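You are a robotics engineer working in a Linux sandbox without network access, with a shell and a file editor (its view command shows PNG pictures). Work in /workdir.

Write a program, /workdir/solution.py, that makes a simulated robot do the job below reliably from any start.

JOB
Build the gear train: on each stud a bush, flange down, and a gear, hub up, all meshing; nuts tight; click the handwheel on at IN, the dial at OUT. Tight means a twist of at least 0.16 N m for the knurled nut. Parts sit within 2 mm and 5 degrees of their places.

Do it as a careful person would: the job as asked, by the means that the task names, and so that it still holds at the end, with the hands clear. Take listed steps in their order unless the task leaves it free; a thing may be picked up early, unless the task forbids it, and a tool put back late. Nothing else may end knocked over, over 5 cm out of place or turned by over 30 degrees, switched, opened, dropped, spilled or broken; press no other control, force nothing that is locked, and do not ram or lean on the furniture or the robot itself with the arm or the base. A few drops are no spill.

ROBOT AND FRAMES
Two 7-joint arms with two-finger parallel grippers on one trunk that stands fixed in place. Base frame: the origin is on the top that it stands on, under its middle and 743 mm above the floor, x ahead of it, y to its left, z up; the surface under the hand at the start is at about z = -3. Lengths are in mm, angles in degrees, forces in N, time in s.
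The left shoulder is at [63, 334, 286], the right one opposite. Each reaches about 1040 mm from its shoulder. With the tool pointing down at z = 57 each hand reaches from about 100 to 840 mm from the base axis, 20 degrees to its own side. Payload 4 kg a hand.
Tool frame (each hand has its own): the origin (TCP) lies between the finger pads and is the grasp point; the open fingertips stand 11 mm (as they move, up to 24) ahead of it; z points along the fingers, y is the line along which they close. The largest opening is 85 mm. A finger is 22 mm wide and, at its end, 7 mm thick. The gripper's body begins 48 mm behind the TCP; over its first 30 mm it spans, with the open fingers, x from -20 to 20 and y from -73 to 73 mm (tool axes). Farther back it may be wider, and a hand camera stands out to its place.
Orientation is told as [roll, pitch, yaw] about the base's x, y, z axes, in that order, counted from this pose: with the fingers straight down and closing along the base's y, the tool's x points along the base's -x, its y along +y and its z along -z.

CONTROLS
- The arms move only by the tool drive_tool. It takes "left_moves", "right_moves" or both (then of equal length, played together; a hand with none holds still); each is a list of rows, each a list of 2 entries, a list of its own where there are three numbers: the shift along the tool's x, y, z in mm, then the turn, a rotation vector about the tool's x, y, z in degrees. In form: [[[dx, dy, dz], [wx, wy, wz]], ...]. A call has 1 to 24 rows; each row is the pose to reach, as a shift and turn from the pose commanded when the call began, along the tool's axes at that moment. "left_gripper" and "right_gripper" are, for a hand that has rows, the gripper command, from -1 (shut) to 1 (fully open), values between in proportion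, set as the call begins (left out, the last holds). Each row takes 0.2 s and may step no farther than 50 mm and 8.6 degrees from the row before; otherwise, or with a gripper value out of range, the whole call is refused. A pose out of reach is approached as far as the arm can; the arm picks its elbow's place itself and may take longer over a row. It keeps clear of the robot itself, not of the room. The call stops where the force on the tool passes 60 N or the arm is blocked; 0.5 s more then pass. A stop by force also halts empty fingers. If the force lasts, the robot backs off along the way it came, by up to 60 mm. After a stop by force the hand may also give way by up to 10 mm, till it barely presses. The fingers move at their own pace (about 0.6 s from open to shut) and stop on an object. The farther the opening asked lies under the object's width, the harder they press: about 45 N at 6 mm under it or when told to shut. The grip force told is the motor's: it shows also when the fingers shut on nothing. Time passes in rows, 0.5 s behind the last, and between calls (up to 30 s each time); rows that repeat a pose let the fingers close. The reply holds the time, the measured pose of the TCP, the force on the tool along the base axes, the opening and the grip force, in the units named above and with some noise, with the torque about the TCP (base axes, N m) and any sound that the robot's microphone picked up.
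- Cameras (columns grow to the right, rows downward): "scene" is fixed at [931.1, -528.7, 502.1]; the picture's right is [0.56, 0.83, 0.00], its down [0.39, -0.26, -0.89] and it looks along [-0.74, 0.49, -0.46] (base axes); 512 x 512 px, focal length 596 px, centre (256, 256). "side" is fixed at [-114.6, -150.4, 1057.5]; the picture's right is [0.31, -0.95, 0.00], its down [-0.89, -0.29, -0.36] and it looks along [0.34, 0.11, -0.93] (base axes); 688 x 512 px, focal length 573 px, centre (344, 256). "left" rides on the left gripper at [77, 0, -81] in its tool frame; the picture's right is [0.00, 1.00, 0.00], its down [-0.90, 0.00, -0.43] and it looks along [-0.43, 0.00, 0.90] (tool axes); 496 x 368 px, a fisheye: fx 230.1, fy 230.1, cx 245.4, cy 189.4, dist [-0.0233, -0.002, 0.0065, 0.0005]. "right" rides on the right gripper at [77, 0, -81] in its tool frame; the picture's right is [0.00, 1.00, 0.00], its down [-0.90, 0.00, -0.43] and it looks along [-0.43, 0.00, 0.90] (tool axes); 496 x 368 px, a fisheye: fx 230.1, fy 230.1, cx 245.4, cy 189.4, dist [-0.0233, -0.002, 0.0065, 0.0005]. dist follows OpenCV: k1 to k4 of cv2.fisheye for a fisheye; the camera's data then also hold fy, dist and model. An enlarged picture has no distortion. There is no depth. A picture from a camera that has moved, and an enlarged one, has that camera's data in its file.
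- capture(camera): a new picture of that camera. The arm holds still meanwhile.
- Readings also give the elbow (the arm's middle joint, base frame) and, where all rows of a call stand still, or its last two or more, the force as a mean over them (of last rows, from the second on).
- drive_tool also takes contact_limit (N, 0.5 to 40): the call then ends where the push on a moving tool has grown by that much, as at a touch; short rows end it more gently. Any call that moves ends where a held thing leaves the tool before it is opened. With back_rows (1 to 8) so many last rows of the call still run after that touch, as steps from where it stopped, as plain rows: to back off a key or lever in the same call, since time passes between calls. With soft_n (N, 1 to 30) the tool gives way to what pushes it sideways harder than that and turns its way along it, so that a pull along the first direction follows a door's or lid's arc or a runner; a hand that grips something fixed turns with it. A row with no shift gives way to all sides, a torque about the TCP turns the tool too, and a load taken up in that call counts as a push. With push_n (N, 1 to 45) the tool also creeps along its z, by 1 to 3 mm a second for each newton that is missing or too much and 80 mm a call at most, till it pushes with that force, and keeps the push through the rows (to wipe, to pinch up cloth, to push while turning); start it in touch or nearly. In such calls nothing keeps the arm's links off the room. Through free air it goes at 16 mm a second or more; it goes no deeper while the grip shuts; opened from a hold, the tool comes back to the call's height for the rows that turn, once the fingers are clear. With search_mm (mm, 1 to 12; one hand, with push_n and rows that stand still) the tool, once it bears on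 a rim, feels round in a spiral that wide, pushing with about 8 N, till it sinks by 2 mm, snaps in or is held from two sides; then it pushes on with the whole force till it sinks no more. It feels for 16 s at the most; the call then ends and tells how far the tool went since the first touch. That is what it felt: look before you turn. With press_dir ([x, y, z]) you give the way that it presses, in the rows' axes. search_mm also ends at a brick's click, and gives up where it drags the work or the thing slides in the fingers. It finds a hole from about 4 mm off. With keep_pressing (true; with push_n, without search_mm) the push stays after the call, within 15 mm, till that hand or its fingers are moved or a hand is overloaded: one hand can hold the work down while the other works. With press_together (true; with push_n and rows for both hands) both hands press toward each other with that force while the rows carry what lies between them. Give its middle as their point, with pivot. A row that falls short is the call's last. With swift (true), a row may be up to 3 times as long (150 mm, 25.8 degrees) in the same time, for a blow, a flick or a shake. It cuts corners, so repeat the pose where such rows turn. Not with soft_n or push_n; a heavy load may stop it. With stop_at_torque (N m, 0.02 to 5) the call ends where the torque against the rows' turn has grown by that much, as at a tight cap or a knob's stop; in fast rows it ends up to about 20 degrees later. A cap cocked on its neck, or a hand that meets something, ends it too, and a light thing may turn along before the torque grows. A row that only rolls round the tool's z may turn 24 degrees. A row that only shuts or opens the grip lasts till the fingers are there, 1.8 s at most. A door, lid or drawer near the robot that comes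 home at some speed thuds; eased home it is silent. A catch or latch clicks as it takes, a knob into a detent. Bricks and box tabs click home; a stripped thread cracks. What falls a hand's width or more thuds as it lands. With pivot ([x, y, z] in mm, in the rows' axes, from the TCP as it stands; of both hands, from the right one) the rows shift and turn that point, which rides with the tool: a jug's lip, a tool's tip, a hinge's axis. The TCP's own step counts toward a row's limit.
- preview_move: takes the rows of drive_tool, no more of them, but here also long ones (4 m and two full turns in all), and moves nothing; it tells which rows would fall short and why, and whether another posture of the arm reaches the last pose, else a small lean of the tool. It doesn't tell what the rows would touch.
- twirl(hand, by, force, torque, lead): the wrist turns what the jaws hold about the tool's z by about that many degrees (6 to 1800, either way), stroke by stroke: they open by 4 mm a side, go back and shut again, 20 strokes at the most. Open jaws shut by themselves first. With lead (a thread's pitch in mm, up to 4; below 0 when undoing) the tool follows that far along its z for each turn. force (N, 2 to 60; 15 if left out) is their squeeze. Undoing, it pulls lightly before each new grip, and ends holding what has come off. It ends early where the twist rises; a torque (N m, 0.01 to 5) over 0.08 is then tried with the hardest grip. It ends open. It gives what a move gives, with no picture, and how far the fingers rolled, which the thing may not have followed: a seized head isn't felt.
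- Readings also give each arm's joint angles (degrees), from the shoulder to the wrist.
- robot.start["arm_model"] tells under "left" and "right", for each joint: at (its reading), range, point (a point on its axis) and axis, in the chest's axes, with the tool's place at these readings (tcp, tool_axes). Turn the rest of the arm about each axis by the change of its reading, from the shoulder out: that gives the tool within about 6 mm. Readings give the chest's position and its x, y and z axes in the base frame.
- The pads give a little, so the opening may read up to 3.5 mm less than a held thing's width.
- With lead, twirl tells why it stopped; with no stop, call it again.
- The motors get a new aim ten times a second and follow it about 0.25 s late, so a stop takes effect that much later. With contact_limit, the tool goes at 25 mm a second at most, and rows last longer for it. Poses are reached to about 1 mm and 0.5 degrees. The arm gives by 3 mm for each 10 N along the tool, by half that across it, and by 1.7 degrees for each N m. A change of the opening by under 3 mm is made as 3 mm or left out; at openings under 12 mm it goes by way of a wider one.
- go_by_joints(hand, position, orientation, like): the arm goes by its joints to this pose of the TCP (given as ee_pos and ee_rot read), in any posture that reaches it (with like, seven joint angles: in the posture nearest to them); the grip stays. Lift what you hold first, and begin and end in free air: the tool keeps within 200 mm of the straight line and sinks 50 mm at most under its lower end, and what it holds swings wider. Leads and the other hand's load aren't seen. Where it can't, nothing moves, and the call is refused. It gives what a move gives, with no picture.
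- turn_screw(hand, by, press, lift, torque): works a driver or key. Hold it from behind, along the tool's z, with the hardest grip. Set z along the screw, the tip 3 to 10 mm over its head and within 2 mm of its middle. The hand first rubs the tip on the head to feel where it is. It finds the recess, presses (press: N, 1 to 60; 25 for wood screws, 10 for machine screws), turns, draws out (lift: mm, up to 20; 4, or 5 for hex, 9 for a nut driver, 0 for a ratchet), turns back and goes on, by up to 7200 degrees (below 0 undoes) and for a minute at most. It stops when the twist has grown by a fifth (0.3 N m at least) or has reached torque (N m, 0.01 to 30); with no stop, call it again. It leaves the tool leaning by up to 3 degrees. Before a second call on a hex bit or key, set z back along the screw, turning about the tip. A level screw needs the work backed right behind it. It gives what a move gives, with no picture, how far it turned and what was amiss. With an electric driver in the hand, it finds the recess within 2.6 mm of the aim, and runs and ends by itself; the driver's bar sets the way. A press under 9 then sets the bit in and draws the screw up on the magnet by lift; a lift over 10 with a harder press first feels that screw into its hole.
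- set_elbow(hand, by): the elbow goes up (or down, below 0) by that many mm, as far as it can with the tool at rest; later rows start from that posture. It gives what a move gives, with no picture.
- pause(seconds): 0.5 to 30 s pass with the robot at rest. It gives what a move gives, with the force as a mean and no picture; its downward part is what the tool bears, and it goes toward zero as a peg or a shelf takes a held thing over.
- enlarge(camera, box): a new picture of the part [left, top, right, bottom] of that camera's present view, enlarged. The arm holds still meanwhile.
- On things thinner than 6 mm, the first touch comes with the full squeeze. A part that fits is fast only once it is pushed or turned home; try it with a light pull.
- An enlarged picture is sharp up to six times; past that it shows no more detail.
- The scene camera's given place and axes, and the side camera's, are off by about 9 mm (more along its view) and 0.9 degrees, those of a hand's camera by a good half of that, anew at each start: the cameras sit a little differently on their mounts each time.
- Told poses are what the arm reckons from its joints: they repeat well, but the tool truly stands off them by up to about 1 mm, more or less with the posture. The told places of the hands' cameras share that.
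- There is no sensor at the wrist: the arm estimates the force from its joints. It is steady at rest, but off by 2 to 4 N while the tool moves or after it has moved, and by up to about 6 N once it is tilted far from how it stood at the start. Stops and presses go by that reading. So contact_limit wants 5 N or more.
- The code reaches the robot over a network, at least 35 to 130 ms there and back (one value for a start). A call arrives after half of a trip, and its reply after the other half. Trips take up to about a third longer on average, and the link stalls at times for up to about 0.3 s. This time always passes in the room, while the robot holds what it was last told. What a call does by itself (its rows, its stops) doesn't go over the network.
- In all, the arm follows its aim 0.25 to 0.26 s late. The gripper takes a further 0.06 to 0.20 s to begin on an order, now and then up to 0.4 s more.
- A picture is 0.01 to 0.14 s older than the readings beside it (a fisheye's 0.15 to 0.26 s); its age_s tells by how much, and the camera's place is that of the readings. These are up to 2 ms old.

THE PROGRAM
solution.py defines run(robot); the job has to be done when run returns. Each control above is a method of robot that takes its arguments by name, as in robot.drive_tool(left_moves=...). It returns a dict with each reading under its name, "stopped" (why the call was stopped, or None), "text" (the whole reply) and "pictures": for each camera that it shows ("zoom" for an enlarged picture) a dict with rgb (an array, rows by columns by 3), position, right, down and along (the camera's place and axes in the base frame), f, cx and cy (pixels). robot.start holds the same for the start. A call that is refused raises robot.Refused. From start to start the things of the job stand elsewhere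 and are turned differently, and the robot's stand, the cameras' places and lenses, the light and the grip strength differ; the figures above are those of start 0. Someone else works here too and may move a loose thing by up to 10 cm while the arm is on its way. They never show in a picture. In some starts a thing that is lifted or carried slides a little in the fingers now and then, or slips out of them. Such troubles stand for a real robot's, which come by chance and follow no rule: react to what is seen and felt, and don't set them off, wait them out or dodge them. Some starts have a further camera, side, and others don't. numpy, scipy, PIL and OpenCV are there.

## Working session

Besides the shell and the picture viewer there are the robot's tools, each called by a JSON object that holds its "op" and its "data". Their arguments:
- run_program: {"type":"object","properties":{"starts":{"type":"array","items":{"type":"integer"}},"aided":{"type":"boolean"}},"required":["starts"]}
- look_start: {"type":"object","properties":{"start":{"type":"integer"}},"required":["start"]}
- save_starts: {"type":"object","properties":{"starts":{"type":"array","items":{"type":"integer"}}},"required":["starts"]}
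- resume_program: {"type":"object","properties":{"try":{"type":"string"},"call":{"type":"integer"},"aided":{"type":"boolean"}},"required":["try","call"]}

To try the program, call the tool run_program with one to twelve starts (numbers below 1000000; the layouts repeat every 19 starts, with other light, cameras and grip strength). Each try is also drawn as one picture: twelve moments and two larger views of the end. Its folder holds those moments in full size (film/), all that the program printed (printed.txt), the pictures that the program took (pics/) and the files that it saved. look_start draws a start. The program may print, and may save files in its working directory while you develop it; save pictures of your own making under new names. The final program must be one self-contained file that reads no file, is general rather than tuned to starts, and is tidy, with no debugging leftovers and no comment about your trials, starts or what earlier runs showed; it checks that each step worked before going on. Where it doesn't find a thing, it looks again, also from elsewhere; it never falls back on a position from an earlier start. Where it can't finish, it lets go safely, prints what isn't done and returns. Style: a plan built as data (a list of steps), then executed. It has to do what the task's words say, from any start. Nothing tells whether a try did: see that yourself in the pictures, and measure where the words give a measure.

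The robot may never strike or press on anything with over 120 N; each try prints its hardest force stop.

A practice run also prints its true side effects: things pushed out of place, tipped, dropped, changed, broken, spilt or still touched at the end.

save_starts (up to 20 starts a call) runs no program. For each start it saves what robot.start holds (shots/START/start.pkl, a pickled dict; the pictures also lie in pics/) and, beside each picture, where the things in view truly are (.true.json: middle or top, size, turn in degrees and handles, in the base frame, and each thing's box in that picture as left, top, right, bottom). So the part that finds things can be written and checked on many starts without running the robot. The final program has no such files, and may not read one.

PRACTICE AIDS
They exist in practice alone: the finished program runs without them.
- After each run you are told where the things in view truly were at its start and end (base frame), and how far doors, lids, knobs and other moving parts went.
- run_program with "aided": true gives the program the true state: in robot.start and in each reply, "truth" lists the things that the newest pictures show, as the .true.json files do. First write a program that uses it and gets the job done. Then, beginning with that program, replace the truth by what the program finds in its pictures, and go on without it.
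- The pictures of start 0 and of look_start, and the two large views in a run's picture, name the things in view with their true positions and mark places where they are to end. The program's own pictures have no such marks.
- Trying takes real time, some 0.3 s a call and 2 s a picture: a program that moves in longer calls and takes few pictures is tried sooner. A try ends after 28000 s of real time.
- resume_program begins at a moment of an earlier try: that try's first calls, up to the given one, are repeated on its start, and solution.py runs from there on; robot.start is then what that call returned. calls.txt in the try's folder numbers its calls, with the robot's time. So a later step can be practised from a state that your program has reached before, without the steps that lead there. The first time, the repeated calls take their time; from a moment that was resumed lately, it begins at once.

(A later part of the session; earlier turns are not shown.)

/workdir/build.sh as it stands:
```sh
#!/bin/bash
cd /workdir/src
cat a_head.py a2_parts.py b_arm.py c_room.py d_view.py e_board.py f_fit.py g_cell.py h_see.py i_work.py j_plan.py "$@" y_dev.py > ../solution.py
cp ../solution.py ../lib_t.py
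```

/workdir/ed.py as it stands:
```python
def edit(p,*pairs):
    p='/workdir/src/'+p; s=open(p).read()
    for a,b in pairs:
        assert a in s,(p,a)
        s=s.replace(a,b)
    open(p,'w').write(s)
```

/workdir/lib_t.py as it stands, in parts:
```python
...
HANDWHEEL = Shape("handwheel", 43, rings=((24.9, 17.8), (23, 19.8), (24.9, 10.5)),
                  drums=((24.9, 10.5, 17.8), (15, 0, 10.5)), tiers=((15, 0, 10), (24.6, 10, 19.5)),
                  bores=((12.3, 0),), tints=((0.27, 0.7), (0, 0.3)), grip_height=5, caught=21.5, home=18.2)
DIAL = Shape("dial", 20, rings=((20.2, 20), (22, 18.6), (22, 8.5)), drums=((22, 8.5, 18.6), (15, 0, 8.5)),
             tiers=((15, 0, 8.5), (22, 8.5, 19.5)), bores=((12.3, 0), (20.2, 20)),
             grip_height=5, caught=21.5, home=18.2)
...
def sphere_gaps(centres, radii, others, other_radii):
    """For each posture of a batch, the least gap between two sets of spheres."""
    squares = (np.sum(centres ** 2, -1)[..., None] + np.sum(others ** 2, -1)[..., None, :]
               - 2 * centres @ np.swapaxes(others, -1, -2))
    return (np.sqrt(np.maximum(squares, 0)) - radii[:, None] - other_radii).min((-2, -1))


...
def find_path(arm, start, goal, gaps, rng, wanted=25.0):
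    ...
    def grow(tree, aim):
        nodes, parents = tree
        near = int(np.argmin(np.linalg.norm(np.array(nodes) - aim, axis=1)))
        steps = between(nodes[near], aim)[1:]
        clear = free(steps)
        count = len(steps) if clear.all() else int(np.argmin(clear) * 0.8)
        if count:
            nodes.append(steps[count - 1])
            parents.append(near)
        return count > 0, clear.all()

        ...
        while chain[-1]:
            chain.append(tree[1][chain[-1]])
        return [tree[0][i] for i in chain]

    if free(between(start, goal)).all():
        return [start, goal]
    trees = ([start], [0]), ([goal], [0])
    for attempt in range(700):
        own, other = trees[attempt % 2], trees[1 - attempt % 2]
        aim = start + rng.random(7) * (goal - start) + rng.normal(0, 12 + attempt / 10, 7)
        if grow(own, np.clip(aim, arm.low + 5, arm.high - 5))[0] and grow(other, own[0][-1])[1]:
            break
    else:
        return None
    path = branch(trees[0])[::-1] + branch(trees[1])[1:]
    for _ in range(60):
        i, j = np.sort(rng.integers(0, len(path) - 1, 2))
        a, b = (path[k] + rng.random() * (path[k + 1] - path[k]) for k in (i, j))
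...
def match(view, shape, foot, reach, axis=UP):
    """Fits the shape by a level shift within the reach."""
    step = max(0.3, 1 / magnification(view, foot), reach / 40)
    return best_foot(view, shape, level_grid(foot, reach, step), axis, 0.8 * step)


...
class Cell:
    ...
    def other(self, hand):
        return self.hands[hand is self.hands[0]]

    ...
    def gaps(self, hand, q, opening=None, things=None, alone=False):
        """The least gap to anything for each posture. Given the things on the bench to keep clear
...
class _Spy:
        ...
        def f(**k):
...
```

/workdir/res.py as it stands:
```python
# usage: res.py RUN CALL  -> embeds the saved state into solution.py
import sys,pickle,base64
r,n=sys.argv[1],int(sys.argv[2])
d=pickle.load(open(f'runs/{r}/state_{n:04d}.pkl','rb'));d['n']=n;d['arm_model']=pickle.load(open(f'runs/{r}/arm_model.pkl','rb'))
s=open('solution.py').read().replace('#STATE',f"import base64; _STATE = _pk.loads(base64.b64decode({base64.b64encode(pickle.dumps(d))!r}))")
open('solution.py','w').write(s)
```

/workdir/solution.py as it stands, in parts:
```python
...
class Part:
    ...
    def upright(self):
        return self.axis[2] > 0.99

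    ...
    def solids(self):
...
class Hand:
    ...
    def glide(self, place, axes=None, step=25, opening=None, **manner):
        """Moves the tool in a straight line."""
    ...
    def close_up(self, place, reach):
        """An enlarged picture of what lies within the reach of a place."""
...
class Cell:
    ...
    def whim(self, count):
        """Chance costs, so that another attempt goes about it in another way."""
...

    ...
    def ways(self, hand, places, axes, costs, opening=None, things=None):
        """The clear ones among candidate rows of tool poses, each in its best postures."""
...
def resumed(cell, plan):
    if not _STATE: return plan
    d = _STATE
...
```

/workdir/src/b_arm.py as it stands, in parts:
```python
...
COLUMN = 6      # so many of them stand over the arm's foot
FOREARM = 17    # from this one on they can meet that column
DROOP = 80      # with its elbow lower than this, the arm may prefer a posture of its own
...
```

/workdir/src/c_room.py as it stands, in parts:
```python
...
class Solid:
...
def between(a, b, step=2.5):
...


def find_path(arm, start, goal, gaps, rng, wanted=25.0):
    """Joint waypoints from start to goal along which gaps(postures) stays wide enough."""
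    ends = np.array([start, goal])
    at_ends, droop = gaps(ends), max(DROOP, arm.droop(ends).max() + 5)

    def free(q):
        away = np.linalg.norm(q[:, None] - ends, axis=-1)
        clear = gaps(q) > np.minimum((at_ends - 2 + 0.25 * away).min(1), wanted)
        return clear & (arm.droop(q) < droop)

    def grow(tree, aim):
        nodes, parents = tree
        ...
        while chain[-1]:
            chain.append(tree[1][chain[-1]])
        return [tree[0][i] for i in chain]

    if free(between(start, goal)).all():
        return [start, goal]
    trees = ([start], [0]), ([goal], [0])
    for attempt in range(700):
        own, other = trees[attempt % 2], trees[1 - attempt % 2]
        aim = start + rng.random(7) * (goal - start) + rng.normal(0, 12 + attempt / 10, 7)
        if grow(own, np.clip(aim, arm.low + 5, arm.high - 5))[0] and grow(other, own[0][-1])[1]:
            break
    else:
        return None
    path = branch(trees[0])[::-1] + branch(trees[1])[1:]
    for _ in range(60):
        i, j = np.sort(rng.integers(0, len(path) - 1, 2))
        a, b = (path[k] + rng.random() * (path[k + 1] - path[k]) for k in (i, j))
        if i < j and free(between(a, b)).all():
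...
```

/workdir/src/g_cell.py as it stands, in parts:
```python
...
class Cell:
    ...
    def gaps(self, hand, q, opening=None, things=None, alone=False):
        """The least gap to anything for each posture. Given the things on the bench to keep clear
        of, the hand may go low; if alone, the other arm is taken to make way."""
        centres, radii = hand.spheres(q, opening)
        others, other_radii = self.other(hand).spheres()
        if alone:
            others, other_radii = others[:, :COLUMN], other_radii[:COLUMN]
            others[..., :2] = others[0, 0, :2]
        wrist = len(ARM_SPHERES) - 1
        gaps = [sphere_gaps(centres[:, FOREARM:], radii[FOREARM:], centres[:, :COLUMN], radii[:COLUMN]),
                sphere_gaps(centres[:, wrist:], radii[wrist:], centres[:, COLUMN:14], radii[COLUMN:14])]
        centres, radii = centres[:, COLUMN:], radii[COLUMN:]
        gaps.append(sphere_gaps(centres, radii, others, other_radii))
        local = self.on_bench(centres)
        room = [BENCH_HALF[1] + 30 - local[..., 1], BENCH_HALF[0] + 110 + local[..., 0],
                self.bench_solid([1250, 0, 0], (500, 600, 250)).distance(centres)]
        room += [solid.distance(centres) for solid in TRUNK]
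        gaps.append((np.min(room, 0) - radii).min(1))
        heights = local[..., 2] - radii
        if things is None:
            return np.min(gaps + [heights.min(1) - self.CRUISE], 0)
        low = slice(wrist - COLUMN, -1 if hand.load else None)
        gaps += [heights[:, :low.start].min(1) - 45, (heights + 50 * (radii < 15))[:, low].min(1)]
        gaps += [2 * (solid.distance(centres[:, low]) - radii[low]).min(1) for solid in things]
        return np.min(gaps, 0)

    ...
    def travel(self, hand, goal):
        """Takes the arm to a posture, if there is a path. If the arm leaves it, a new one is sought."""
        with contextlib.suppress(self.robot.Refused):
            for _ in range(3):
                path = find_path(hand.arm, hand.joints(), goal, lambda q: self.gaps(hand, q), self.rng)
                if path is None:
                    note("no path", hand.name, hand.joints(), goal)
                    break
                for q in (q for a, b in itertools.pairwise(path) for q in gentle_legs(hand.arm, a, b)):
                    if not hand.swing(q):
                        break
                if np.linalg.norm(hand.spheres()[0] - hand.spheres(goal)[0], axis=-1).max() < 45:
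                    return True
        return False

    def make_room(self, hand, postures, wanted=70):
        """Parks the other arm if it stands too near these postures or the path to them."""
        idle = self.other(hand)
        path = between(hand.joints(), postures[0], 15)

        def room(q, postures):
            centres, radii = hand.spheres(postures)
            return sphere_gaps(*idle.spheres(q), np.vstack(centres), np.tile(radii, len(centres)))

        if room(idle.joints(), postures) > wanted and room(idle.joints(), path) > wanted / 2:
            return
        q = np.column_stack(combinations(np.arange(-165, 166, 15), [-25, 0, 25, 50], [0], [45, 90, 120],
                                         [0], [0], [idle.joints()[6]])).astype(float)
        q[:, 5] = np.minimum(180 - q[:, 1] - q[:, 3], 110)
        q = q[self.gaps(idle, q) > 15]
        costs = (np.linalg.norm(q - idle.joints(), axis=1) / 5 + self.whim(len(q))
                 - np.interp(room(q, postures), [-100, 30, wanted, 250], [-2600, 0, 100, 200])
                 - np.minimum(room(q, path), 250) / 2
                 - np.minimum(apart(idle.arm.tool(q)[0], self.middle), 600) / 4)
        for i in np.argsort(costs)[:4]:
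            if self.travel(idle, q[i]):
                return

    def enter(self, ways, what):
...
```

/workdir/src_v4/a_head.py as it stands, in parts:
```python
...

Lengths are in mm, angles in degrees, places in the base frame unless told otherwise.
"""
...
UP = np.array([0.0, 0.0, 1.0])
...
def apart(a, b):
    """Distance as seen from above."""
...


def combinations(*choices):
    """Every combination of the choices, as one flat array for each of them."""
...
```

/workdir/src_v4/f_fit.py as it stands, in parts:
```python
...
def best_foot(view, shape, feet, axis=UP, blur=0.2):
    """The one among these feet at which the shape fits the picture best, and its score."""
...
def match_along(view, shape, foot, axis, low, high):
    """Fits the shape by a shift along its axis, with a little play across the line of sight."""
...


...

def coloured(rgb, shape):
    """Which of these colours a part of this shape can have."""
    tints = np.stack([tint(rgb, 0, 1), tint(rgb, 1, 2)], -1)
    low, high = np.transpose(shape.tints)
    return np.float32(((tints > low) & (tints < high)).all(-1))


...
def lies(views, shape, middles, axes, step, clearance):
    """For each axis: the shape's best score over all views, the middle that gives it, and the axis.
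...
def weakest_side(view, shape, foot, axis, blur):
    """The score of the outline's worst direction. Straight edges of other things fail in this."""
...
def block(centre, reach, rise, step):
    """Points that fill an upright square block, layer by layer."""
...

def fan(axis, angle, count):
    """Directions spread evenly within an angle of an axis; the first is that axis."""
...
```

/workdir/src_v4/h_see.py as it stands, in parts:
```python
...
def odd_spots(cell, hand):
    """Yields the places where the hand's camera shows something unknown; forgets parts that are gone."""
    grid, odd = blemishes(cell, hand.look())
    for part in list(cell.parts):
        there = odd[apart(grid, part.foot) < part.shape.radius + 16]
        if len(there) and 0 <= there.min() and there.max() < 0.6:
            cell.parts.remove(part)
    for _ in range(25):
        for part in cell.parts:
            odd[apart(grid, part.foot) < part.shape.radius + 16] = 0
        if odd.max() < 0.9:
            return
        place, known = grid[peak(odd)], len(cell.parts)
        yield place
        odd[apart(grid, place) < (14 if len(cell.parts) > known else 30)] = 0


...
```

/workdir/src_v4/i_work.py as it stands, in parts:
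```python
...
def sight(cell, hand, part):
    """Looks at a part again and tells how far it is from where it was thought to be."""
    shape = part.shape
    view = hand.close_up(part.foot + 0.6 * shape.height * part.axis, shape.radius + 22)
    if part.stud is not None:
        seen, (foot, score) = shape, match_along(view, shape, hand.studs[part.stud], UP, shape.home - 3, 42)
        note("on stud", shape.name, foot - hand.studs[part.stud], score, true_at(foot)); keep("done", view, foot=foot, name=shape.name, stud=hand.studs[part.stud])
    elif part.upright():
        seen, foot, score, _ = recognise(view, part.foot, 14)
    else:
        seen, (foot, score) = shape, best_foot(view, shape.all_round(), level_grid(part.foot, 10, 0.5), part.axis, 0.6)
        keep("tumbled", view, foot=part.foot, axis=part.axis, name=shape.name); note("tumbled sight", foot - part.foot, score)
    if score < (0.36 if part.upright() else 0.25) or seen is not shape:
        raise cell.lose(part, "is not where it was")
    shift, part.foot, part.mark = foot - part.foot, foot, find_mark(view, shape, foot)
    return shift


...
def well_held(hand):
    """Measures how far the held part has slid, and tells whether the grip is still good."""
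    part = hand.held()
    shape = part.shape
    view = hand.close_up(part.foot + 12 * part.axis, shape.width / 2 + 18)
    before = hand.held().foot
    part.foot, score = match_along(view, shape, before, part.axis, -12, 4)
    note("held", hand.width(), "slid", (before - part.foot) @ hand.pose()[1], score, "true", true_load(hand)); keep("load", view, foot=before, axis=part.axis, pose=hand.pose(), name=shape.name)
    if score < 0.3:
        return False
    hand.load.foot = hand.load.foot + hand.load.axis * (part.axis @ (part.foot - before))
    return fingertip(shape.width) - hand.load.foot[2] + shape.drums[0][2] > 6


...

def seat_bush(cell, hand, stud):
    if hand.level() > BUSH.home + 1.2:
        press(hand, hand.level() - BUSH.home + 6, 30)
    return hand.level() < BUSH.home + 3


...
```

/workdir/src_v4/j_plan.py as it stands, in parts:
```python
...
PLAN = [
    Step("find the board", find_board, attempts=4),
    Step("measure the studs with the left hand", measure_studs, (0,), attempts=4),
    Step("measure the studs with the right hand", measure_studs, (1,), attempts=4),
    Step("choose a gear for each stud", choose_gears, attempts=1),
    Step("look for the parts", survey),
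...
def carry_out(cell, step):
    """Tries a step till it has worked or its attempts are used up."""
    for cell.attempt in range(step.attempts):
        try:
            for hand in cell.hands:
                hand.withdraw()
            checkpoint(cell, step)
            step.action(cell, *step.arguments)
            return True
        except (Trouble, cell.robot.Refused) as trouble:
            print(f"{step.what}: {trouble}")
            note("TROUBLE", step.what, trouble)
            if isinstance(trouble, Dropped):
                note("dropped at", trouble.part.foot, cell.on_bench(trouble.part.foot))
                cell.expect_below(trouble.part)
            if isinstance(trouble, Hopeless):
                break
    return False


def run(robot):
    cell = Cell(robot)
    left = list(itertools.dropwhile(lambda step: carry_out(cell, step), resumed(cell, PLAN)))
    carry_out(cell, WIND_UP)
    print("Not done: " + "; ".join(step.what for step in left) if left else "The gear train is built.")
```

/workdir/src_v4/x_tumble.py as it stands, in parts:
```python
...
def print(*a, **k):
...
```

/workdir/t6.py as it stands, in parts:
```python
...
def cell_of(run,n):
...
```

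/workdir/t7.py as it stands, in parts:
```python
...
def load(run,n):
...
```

```bash
cd /workdir && cat > t15.py <<'E'
from t6 import *
cases=[]
for run in ('031_start103','031_start106','031_start19'):
    legs=[l.split() for l in open(f'runs/{run}/legs.txt')]; seen=set()
    for l in open(f'runs/{run}/log.txt'):
        m=re.match(r'\[(\d+) .*no path (\w+) \[(.*)\] \[(.*)\]',l)
        if not m: continue
        n,name=int(m[1]),m[2]; a,b=(np.array(x.split(),float) for x in (m[3],m[4]))
        if (name,int(a[0])) in seen: continue
        seen.add((name,int(a[0]))); o=[t for t in legs if t[1]!=name and int(t[0])<=n]
        if o: cases.append((run,name,a,b,np.array(o[-1][-7:],float)))
cells={r:cell_of(r,999) for r in {c[0] for c in cases}}
def test(f):
    res=''; t0=time.time(); L=[]
    for run,name,a,b,o in cases[int(sys.argv[1])::2]:
        c=cells[run]; h=c.hands[name=='right']; h.readings[c.other(h).name+'_joint angles']=o
        p=f(h.arm,a,b,lambda q:c.gaps(h,q),np.random.default_rng(1)); res+='-' if p is None else str(min(len(p),9))
        if p is not None: L.append(min(c.gaps(h,between(x,y)).min() for x,y in zip(p,p[1:])))
    print(res,round(time.time()-t0),'s',np.percentile(L,[0,25,50]).round() if L else '',flush=True)
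exec(sys.argv[2])
E
python - <<'E'
from ed import edit
edit('c_room.py',('''        if grow(own, np.clip''','''        aim[[1, 3]] *= min(2 * rng.random(), 1)     # drawn up, the arm is most free to turn
        if grow(own, np.clip'''))
E
./build.sh; export OMP_NUM_THREADS=1; for i in 0 1; do python t15.py $i 'test(find_path); test(lambda *a:find_path(*a,12))' > d$i.txt 2>&1 & done; wait; cat d0.txt d1.txt
```

```text
-8-7-755-------------66- 48 s [ 6. 13. 21.]
-6668855---6-------8-869 36 s [ 6. 12. 13.]
-6-773--------6---76---7 49 s [ 6. 19. 22.]
76-8-348------56-577---7 41 s [-1.  4. 14.]
```

```bash
cd /workdir && export OMP_NUM_THREADS=1; python t15.py 0 '
for r,c in cells.items():
    print(r,c.on_bench(c.hands[0].arm.shoulder).round(),c.on_bench(c.hands[1].arm.shoulder).round(),c.yaw)
c=cells["031_start106"]; h=c.hands[0]
for j3 in (-90,0,90,170):
  q=np.array([[j,0,j3,10,0,0,0] for j in range(-170,171,20)],float); print(c.gaps(h,q).round())
for k in range(19):
    c=setup(k); print(k,[c.on_bench(h.arm.shoulder)[:2].round().astype(int).tolist() for h in c.hands],end="; ")
'
```

```text
031_start106 [-336.  320.  296.] [-336. -340.  296.] 0.0
031_start19 [-374.  171.  292.] [  33. -349.  292.] 322.0
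031_start103 [-173.  298.  288.] [-144. -362.  288.] 357.5
[-31. -13.  -2.  17.  23.  21.  22.  17.  12.  12.  17.  14.  11.  13.  -7. -22. -26. -35.]
[ 14. -12. -26. -40. -47. -39. -24. -10.  12.  12.  17.  26.  37.  49.  41.  34.  28.  25.]
[ 54.  41.  29.  19.  13. -16. -37. -46. -59. -54. -33. -17.   9.  23.  29.  37.  48.  57.]
[ 36.  40.  45.  49.  43.  27.  14.   5.   2. -23. -40. -44. -51. -42. -19.  -2.  24.  34.]
0 [[-387, 158], [37, -347]]; 1 [[191, -348], [248, 310]]; 2 [[-460, 175], [-36, -331]]; 3 [[-309, -83], [349, -141]]; 4 [[-355, 290], [-355, -370]]; 5 [[-160, -190], [500, -190]]; 6 [[307, -338], [364, 320]]; 7 [[-204, -128], [453, -71]]; 8 [[-186, 290], [-128, -368]]; 9 [[-520, 104], [-14, -321]]; 10 [[48, -338], [554, 86]]; 11 [[-330, 325], [-330, -335]]; 12 [[-504, 116], [2, -309]]; 13 [[-195, -295], [465, -295]]; 14 [[-230, -221], [427, -278]]; 15 [[-209, -304], [448, -247]]; 16 [[-145, -285], [515, -285]]; 17 [[73, -336], [579, 88]]; 18 [[-320, -155], [340, -155]]; 
```

```bash
cd /workdir && python - <<'E'
from ed import edit
edit('b_arm.py',('''FOREARM = 17 ''','''UPPER_ARM = 9   # from this one on they can meet the room
FOREARM = 17 '''))
edit('g_cell.py',('''        centres, radii = centres[:, COLUMN:], radii[COLUMN:]
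        gaps.append(sphere_gaps(centres, radii, others, other_radii))
''','''        gaps.append(sphere_gaps(centres[:, COLUMN:], radii[COLUMN:], others, other_radii))
        centres, radii = centres[:, UPPER_ARM:], radii[UPPER_ARM:]
'''),("low = slice(wrist - COLUMN,","low = slice(wrist - UPPER_ARM,"))
E
./build.sh; export OMP_NUM_THREADS=1; for i in 0 1; do python t15.py $i 'test(find_path); test(lambda *a:find_path(*a,12)); lib_t.DROOP=999; test(find_path)' > d$i.txt 2>&1 & done; wait; cat d0.txt d1.txt
```

```text
-8-7-755-84-7---37---66- 41 s [ 3. 17. 24.]
-666885545264--936-8-869 31 s [ 3. 12. 12.]
-577-7-4-8478---3--8966- 36 s [ 6. 18. 24.]
-6-773--------674-76---7 43 s [ 6. 21. 24.]
76-8-3488-----564577---7 39 s [-1.  7. 13.]
-68673--------644-76---8 39 s [ 6. 19. 22.]
```

```bash
cd /workdir && cat > v15.py <<'E'
import inspect
src=inspect.getsource(find_path)
def variant(*ch):
    s=src
    for a,b in ch:
        assert a in s,a
        s=s.replace(a,b)
    g=dict(lib_t.__dict__); exec(s,g); return g['find_path']
B=("        own, other =","        wanted = max(25 - attempt / 30, 12)\n        own, other =")
C=("12 + attempt / 10","12 + min(attempt / 3, 70)")
D=("np.linalg.norm(np.array(nodes) - aim, axis=1)","np.linalg.norm((np.array(nodes) - aim) * [1, 1.5, 0.7, 1, 0.3, 0.5, 0.1], axis=1)")
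E=("        if grow(own, np.clip","        if rng.random() < 0.5: aim = np.where(rng.random(7) < 0.5, aim, own[0][rng.integers(len(own[0]))])\n        if grow(own, np.clip")
for v in ([B],[B,C],[B,C,D],[B,C,E],[B,C,D,E]): test(variant(*v))
E
export OMP_NUM_THREADS=1; for i in 0 1; do python t15.py $i 'exec(open("v15.py").read())' > d$i.txt 2>&1 & done; wait; paste d0.txt d1.txt
```

```text
-7-6965545487--936-9-875 34 s [ 3. 12. 14.]	-8-8-35-7-----466555---6 39 s [-0. 12. 12.]
-566886456486---34-8-557 35 s [ 3. 13. 16.]	58-675-95-----6636868-67 40 s [-1. 11. 16.]
-58566-446447---34-87876 36 s [ 3. 13. 17.]	-6-665585-----5546856-76 42 s [-1. 13. 14.]
6678976556445--535-78767 35 s [ 3. 12. 17.]	689556687-5--65547755-46 32 s [-1. 14. 16.]
-5767895664-6---34-57577 31 s [ 3. 13. 17.]	-76664675-5--6553686-898 31 s [-1. 14. 18.]
```

```bash
cd /workdir && python - <<'E'
from ed import edit
edit('c_room.py',('''def find_path(arm, start, goal, gaps, rng, wanted=25.0):
    """Joint waypoints from start to goal along which gaps(postures) stays wide enough."""
    ends = np.array([start, goal])
''','''def find_path(arm, start, goal, gaps, rng):
    """Joint waypoints from start to goal along which gaps(postures) stays wide enough, or None.
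    Two random trees grow toward each other; the longer that takes, the less room is wanted."""
    ends, wanted = np.array([start, goal]), 25
'''),
('''        own, other = trees[attempt % 2], trees[1 - attempt % 2]
        aim = start + rng.random(7) * (goal - start) + rng.normal(0, 12 + attempt / 10, 7)
''','''        wanted = max(25 - attempt / 30, 12)
        own, other = trees[attempt % 2], trees[1 - attempt % 2]
        aim = start + rng.random(7) * (goal - start) + rng.normal(0, min(12 + attempt / 3, 80), 7)
'''),
('''        if grow(own, np.clip''','''        if rng.random() < 0.5:
            aim = np.where(rng.random(7) < 0.5, aim, rng.choice(own[0]))
        if grow(own, np.clip'''))
edit('g_cell.py',('''        for i in np.argsort(costs)[:4]:
            if self.travel(idle, q[i]):
                return
''','''        for _ in range(3):
            best = q[costs.argmin()]
            if self.travel(idle, best):
                return
            costs += 200 * (np.abs(q[:, 0] - best[0]) < 50)
'''))
E
./build.sh; for f in runs/023*/log.txt; do awk '/=====/{if(n)printf "%d ",n; n=0} /wrung/{n++} END{print ""}' $f; done | paste -sd'|'; grep -h -B7 -A4 "passed its limit" runs/023*/log.txt | cut -c1-200 | head -42
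```

```text
3 2 1 1 1 |6 2 2 1 2 |1 1 3 1 1 |1 2 1 2 1 |3 1 3 1 1 |5 1 1 1 2 |5 2 2 2 2 |1 1 1 1 1 |3 1 2 2 1 |1 1 1 1 1 |1 1 1 1 2 |1 1 2 5 1 
[342 445s] press 0.0:30 -0.5:35 -0.7:37 -0.7:39 10.33 []
[345 448s] wrung 10.33 9.93 []
[354 456s] press 0.0:5 -3.1:4 -3.3:8 -3.4:16 -3.4:23 -3.4:31 -3.4:39 -3.5:43 9.83 []
[357 459s] wrung 9.83 9.33 []
[358 460s] press 0.0:41 0.0:45 9.33 []
[361 463s] wrung 9.33 8.53 []
[362 463s] press 0.0:43 -0.1:47 8.43 []
[363 465s]    drive_tool {'stopped': 'stopped in row 1 (left hand): the force on the tool passed its limit at 60 N (the readings are from after the stop) (M)', 'stops so far': '1, the hardest at 60 N'
[364 466s]    drive_tool {'stops so far': '1, the hardest at 60 N'}
[365 466s]    drive_tool {'stops so far': '1, the hardest at 60 N'}
[365 466s] wrung 8.43 2.33 []
[366 468s]    drive_tool {'stops so far': '1, the hardest at 60 N'}
--
[339 435s] press 0.0:2 -0.1:8 -0.5:16 -1.7:23 -1.9:33 -2.0:33 -2.2:35 17.14 []
[342 438s] wrung 17.14 13.64 []
[344 440s] press 0.0:26 -0.1:36 -0.2:38 13.44 []
[347 442s] wrung 13.44 8.94 []
[349 444s] press 0.0:29 -0.1:38 -0.1:43 8.85 []
[352 446s] wrung 8.85 3.34 []
[355 449s] press -0.0:29 -0.0:37 -0.1:44 -0.2:46 3.15 []
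[356 450s]    drive_tool {'stopped': 'stopped in row 1 (left hand): the force on the tool passed its limit at 60 N (the readings are from after the stop) (M)', 'stops so far': '1, the hardest at 60 N'
[357 451s]    drive_tool {'stops so far': '1, the hardest at 60 N'}
[358 452s]    drive_tool {'stops so far': '1, the hardest at 60 N'}
[358 452s] wrung 3.15 1.75 []
[359 453s]    drive_tool {'stops so far': '1, the hardest at 60 N'}
--
[346 444s] press 0.0:1 0.0:9 -0.1:19 -1.3:25 -2.1:31 -2.6:33 14.0 []
[349 446s] wrung 14.0 11.49 []
[351 448s] press 0.0:25 0.0:34 0.0:39 11.49 []
[354 451s] wrung 11.49 6.09 []
[356 452s] press 0.0:29 0.0:38 -0.1:42 5.99 []
[359 455s] wrung 5.99 5.49 []
[368 464s] press 0.0:1 -2.8:3 -2.9:13 -2.9:23 -3.0:33 -3.0:41 -3.1:43 -3.3:48 4.89 []
[369 465s]    drive_tool {'stopped': 'stopped in row 1 (right hand): the force on the tool passed its limit at 60 N (the readings are from after the stop) (M)', 'stops so far': '1, the hardest at 60 N
[370 466s]    drive_tool {'stops so far': '1, the hardest at 60 N'}
[371 467s]    drive_tool {'stops so far': '1, the hardest at 60 N'}
[371 467s] wrung 4.89 1.79 []
[372 468s]    drive_tool {'stops so far': '1, the hardest at 60 N'}
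```

```bash
cd /workdir && export OMP_NUM_THREADS=1; (python t_dry.py 0 0 1 2 3 4 5 6 7 8 9 > d1.txt 2>&1 &) ; timeout 570 python t_dry.py 0 10 11 12 13 14 15 16 17 18 > d2.txt 2>&1; sleep 20; cat d1.txt d2.txt | cut -c1-100 | paste -sd' '
```

```text
layout 0 0 331 calls 29 s layout 1 0 308 calls 24 s layout 2 0 300 calls 26 s layout 3 0 315 calls 27 s layout 4 0 285 calls 29 s layout 5 0 352 calls 35 s layout 6 0 303 calls 31 s layout 7 0 336 calls 29 s layout 10 0 281 calls 22 s layout 11 0 291 calls 27 s layout 12 0 302 calls 23 s layout 13 0 271 calls 21 s layout 14 0 273 calls 23 s layout 15 0 280 calls 23 s layout 16 0 307 calls 27 s layout 17 0 272 calls 25 s layout 18 0 278 calls 21 s
```

```bash
cd /workdir && cat d1.txt | tail -2; grep -E "===== (handwheel|dial)|REFUSED" runs/023_start109/log.txt; grep -h "SNAP" runs/023*/log.txt | sed -E 's/.*:([0-9]+) SNAP.*/\1/' | paste -sd' '; cat > src/x_click.py <<'E'
_press = press
def press(hand, travel, force=52):
    return False if hand.load and hand.load.shape in (HANDWHEEL, DIAL) else _press(hand, travel, force)
E
```

```text
layout 6 0 303 calls 31 s
layout 7 0 336 calls 29 s
[646 1274s] ===== handwheel clicked on at IN
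[678 1318s] ===== dial clicked on at OUT
25 27 36 20 28 13 16 33 13 29 21 16 16 29 23 30 30 14 25 16 33 29 27 23
```

```bash
cd /workdir && ./build.sh x_click.py && python res.py 023_start109 646 && tail -2 d1.txt
```

```text
layout 6 0 303 calls 31 s
layout 7 0 336 calls 29 s
```

{"op": "resume_program", "data": {"try": "023_start109", "call": 646, "aided": true}}

```text
start 109: the program ran to its end; ended at 1416 s after 92 calls; force stops 0; side effects: none; picture: runs/032_start109/film.png
truly, at the start (base frame, mm): gear bush middle [83.0, 192.0, 8.0], turned -73.0 degrees; smallest train gear middle [308.0, -234.0, 6.0], turned -137.0 degrees; gear bush middle [523.0, 291.0, 8.0], turned -124.0 degrees; large train gear middle [152.0, -64.0, 6.0], turned 41.0 degrees; gear bush middle [304.0, 461.0, 8.0], turned 39.0 degrees; small train gear middle [516.0, 193.0, 6.0], turned -79.0 degrees; gear bush middle [545.0, -137.0, 8.0], turned 89.0 degrees; largest train gear middle [383.0, 425.0, 6.0], turned -4.0 degrees; gear bush middle [382.0, -116.0, 8.0], turned -76.0 degrees; medium train gear middle [557.0, -44.0, 6.0], turned -98.0 degrees; knurled nut middle [486.0, -123.0, 4.0], turned 119.0 degrees; knurled nut middle [437.0, -74.0, 4.0], turned 79.0 degrees; knurled nut middle [368.0, -54.0, 4.0], turned 17.0 degrees; handwheel middle [185.0, 369.0, 17.0], turned -17.0 degrees; dial middle [268.0, -151.0, 6.0], turned 29.0 degrees; calculator middle [629.0, -377.0, 6.0], turned -97.0 degrees
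truly, at the end (base frame, mm): gear bush middle [293.0, 216.0, 32.0], turned -91.0 degrees; smallest train gear middle [293.0, 216.0, 33.0], turned -170.0 degrees; gear bush middle [292.0, 134.0, 32.0], turned -175.0 degrees; large train gear middle [315.0, 177.0, 33.0], turned 73.0 degrees; gear bush middle [321.0, 90.0, 32.0], turned -38.0 degrees; small train gear middle [292.0, 134.0, 33.0], turned 163.0 degrees; gear bush middle [303.0, 36.0, 32.0], turned 118.0 degrees; largest train gear middle [321.0, 90.0, 33.0], turned -19.0 degrees; gear bush middle [314.0, 177.0, 32.0], turned -44.0 degrees; medium train gear middle [303.0, 37.0, 33.0], turned -117.0 degrees; knurled nut middle [321.0, 90.0, 52.0], turned 103.0 degrees; knurled nut middle [292.0, 134.0, 52.0], turned 156.0 degrees; knurled nut middle [314.0, 177.0, 52.0], turned 48.0 degrees; handwheel middle [293.0, 216.0, 59.0], turned -91.0 degrees; dial middle [303.0, 37.0, 48.0], turned 60.0 degrees; calculator middle [629.0, -377.0, 6.0], turned -97.0 degrees
The gear train is built.
```

```bash
cd /workdir && grep -E "=====|press|on stud|TROUBLE|drive_tool" runs/032_start109/log.txt | cut -c1-220; tail -2 d1.txt
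```

```text
[649 1275s] ===== handwheel clicked on at IN
[683 1330s]    drive_tool {'heard': 'snap'}
[683 1330s] press 0.0:5 -0.1:12 -0.2:18 SNAP None [('handwheel', ([ 2.87,  1.24, 42.99]), 0, -91.0)]
[688 1334s] on stud handwheel [ 0.   0.  18.7] 0.59 [('gear bush', [293.0, 216.0, 32.0], 0), ('rain gear', [293.0, 216.0, 33.0], 0), ('handwheel', [293.0, 216.0, 59.0], 0)]
[689 1334s] ===== dial clicked on at OUT
[724 1399s]    drive_tool {'stopped': "stopped in row 9 (left hand): TOUCH"}
[729 1408s]    drive_tool {'stopped': "stopped in row 17 (left hand): TOUCH"}
[732 1410s]    drive_tool {'heard': 'snap'}
[732 1410s] press 0.0:3 -0.1:11 -0.2:21 SNAP None [('dial', ([-0.25, -0.51, 43.7 ]), 0, 60.0)]
[737 1415s] on stud dial [-0.19 -0.05 18.95] 0.87 [('gear bush', [303.0, 36.0, 32.0], 0), ('rain gear', [303.0, 37.0, 33.0], 0), ('dial', [303.0, 37.0, 48.0], 0)]
[738 1416s] ===== empty the hands
layout 8 0 283 calls 24 s
layout 9 0 316 calls 31 s
```

```bash
cd /workdir && cp -r src src_v5 && cat > mkfinal.py <<'E'
import re,ast,sys
s=''.join(open('src/'+f).read() for f in 'a_head.py a2_parts.py b_arm.py c_room.py d_view.py e_board.py f_fit.py g_cell.py h_see.py i_work.py j_plan.py'.split())
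s='\n'.join(l for l in s.split('\n') if not re.match(r'\s*(note\(|keep\(|checkpoint\(|_D\b)',l))
s=s.replace('resumed(cell, PLAN)','PLAN'); s=re.sub(r'\n{4,}','\n\n\n',s).rstrip()+'\n'
open('solution.py','w').write(s)
t=ast.parse(s)
for i,l in enumerate(s.split('\n'),1):
    if len(l)>110: print(i,len(l),l)
loads={n.id for n in ast.walk(t) if isinstance(n,ast.Name) and isinstance(n.ctx,ast.Load)}|{n.attr for n in ast.walk(t) if isinstance(n,ast.Attribute) and isinstance(n.ctx,ast.Load)}
import builtins
stores={n.id for n in ast.walk(t) if isinstance(n,ast.Name) and isinstance(n.ctx,ast.Store)}|{n.name for n in ast.walk(t) if isinstance(n,(ast.FunctionDef,ast.ClassDef,ast.ExceptHandler))}|{n.arg for n in ast.walk(t) if isinstance(n,ast.arg)}|{(a.asname or a.name) for n in ast.walk(t) if isinstance(n,(ast.Import,ast.ImportFrom)) for a in n.names}
print('unused',stores-loads); print('undefined',{n.id for n in ast.walk(t) if isinstance(n,ast.Name)}-stores-set(dir(builtins)))
for f in ast.walk(t):
    if isinstance(f,ast.FunctionDef):
        N=[n for n in ast.walk(f) if isinstance(n,ast.Name)]
        u=({n.id for n in N if isinstance(n.ctx,ast.Store)}|{a.arg for a in f.args.args})-{n.id for n in N if isinstance(n.ctx,ast.Load)}-{'_','self'}
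        if u: print(f.name,u)
print(s.count('\n'),'lines')
E
python mkfinal.py
```

```text
679 113         guesses += lies(views, shape, block(tile, 17 * coarse, 28, coarse), fan(UP, 180, 300), coarse, clearance)
686 118         weakest = np.mean([weakest_side(view, shape, middle - shape.middle * axis, axis, fine / 2) for view in views])
1325 111     things += [solid for part in cell.parts if apart(part.foot, place) < reach + 90 for solid in part.solids()]
1352 119         costs = [cost + 75 * apart(place, lost.foot) / spread + sum(250 * (apart(place, old) < 45) for old in examined)
1381 114     yaws, leans = combinations(np.arange(0, 360, 15), [0, 15, -15, 30, -30, 45, 60] if part.stud is None else [0])
1391 113     yaws, leans = combinations(bearing(part.axis) + np.arange(0, 360, 12), [-30, -15, 0, 15, 30, 45, 55, 60, 65])
1398 111     drawbacks = [stances(axis, np.arange(-45, 61, 5))[1].min() + 4 * abs(axis[1]) for axis in part.axis @ axes]
1427 111             ways += cell.ways(hand, places, axes, costs + cell.whim(len(costs)), min(width + play, 85), things)
1436 113         for kind in (standing_grips if each.upright() else tumbled_grips, rough_grips)[:1 + (each.stud is None)]:
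1452 119         seen, (foot, score) = shape, best_foot(view, shape.all_round(), level_grid(part.foot, 10, 0.5), part.axis, 0.6)
1468 114     if hand.glide(places[3], step=5, contact_limit=10)["stopped"] and np.linalg.norm(hand.aim[0] - places[3]) > 3:
1599 114         if hand in able and hand.load.shape is shape and hand.load.axis[2] < -0.99 and abs(hand.load.foot[0]) < 3:
unused {'_', 'run'}
undefined set()
seat_bush {'cell', 'stud'}
mesh_gear {'cell', 'stud'}
1799 lines
```

```bash
cd /workdir && python - <<'E'
from ed import edit
edit('a_head.py',('''Lengths are in mm, angles''','''The steps are listed in PLAN, at the end of this file. The robot finds the board, measures the studs
with each hand's camera and chooses the gears by the studs' spacing. It then fetches one part after
another, feels it onto its stud, drives it home and looks at it. A step that did not work is tried
again; a part that has moved or fallen is looked for and stood up.

Lengths are in mm, angles'''))
edit('f_fit.py',('''        guesses += lies(views, shape, block(tile, 17 * coarse, 28, coarse), fan(UP, 180, 300), coarse, clearance)
''','''        middles = block(tile, 17 * coarse, 28, coarse)
        guesses += lies(views, shape, middles, fan(UP, 180, 300), coarse, clearance)
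'''),
('''        weakest = np.mean([weakest_side(view, shape, middle - shape.middle * axis, axis, fine / 2) for view in views])
''','''        foot = middle - shape.middle * axis
        weakest = np.mean([weakest_side(view, shape, foot, axis, fine / 2) for view in views])
'''),
('''


def coloured(''','''

# ---------------------------------------------------------------- fitting a part that lies anyhow

def coloured('''))
edit('h_see.py',('''    things += [solid for part in cell.parts if apart(part.foot, place) < reach + 90 for solid in part.solids()]
''','''    for part in cell.parts:
        if apart(part.foot, place) < reach + 90:
            things += part.solids()
'''),
('''        costs = [cost + 75 * apart(place, lost.foot) / spread + sum(250 * (apart(place, old) < 45) for old in examined)
                 for cost, place in suspects]
''','''        costs = [cost + 75 * apart(place, lost.foot) / spread
                 + 250 * sum(apart(place, old) < 45 for old in examined) for cost, place in suspects]
'''))
edit('i_work.py',('''    yaws, leans = combinations(np.arange(0, 360, 15), [0, 15, -15, 30, -30, 45, 60] if part.stud is None else [0])
''','''    yaws, leans = combinations(np.arange(0, 360, 15),
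                               [0, 15, -15, 30, -30, 45, 60] if part.stud is None else [0])
'''),
('''np.arange(0, 360, 12), [-30, -15''','''np.arange(0, 360, 12),
                               [-30, -15'''),
('''.min() + 4 * abs(axis[1]) for axis in part.axis @ axes]''','''.min() + 4 * abs(axis[1])
                 for axis in part.axis @ axes]'''),
('''            ways += cell.ways(hand, places, axes, costs + cell.whim(len(costs)), min(width + play, 85), things)
''','''            costs += cell.whim(len(costs))
            ways += cell.ways(hand, places, axes, costs, min(width + play, 85), things)
'''),
('''        for kind in (standing_grips if each.upright() else tumbled_grips, rough_grips)[:1 + (each.stud is None)]:
''','''        proper = standing_grips if each.upright() else tumbled_grips
        for kind in (proper, rough_grips) if each.stud is None else (proper,):
'''),
('''    shape = part.shape
    view = hand.close_up(part.foot + 0.6''','''    shape = seen = part.shape
    view = hand.close_up(part.foot + 0.6'''),
('''        seen, (foot, score) = shape, match_along(''','''        foot, score = match_along('''),
('''        seen, (foot, score) = shape, best_foot(''','''        foot, score = best_foot('''),
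('''    if hand.glide(places[3], step=5, contact_limit=10)["stopped"] and np.linalg.norm(hand.aim[0] - places[3]) > 3:
''','''    hand.glide(places[3], step=5, contact_limit=10)
    if np.linalg.norm(hand.aim[0] - places[3]) > 3:
'''),
('''        if hand in able and hand.load.shape is shape and hand.load.axis[2] < -0.99 and abs(hand.load.foot[0]) < 3:
''','''        straight = hand.load.axis[2] < -0.99 and abs(hand.load.foot[0]) < 3
        if straight and hand in able and hand.load.shape is shape:
'''),
('''def seat_bush(cell, hand, stud):
''','''def seat_bush(cell, hand, stud):
    """Pushes the bush till its flange lies on the plate."""
'''))
edit('j_plan.py',("except (Trouble, cell.robot.Refused) as trouble:","except (Trouble, cell.robot.Refused, ValueError, IndexError) as trouble:"))
E
python mkfinal.py; grep -n -i -E "trial|start [0-9]|earlier run|debug|truth|open\(" solution.py
```

```text
unused {'run', '_'}
undefined set()
seat_bush {'stud', 'cell'}
mesh_gear {'stud', 'cell'}
1818 lines
```

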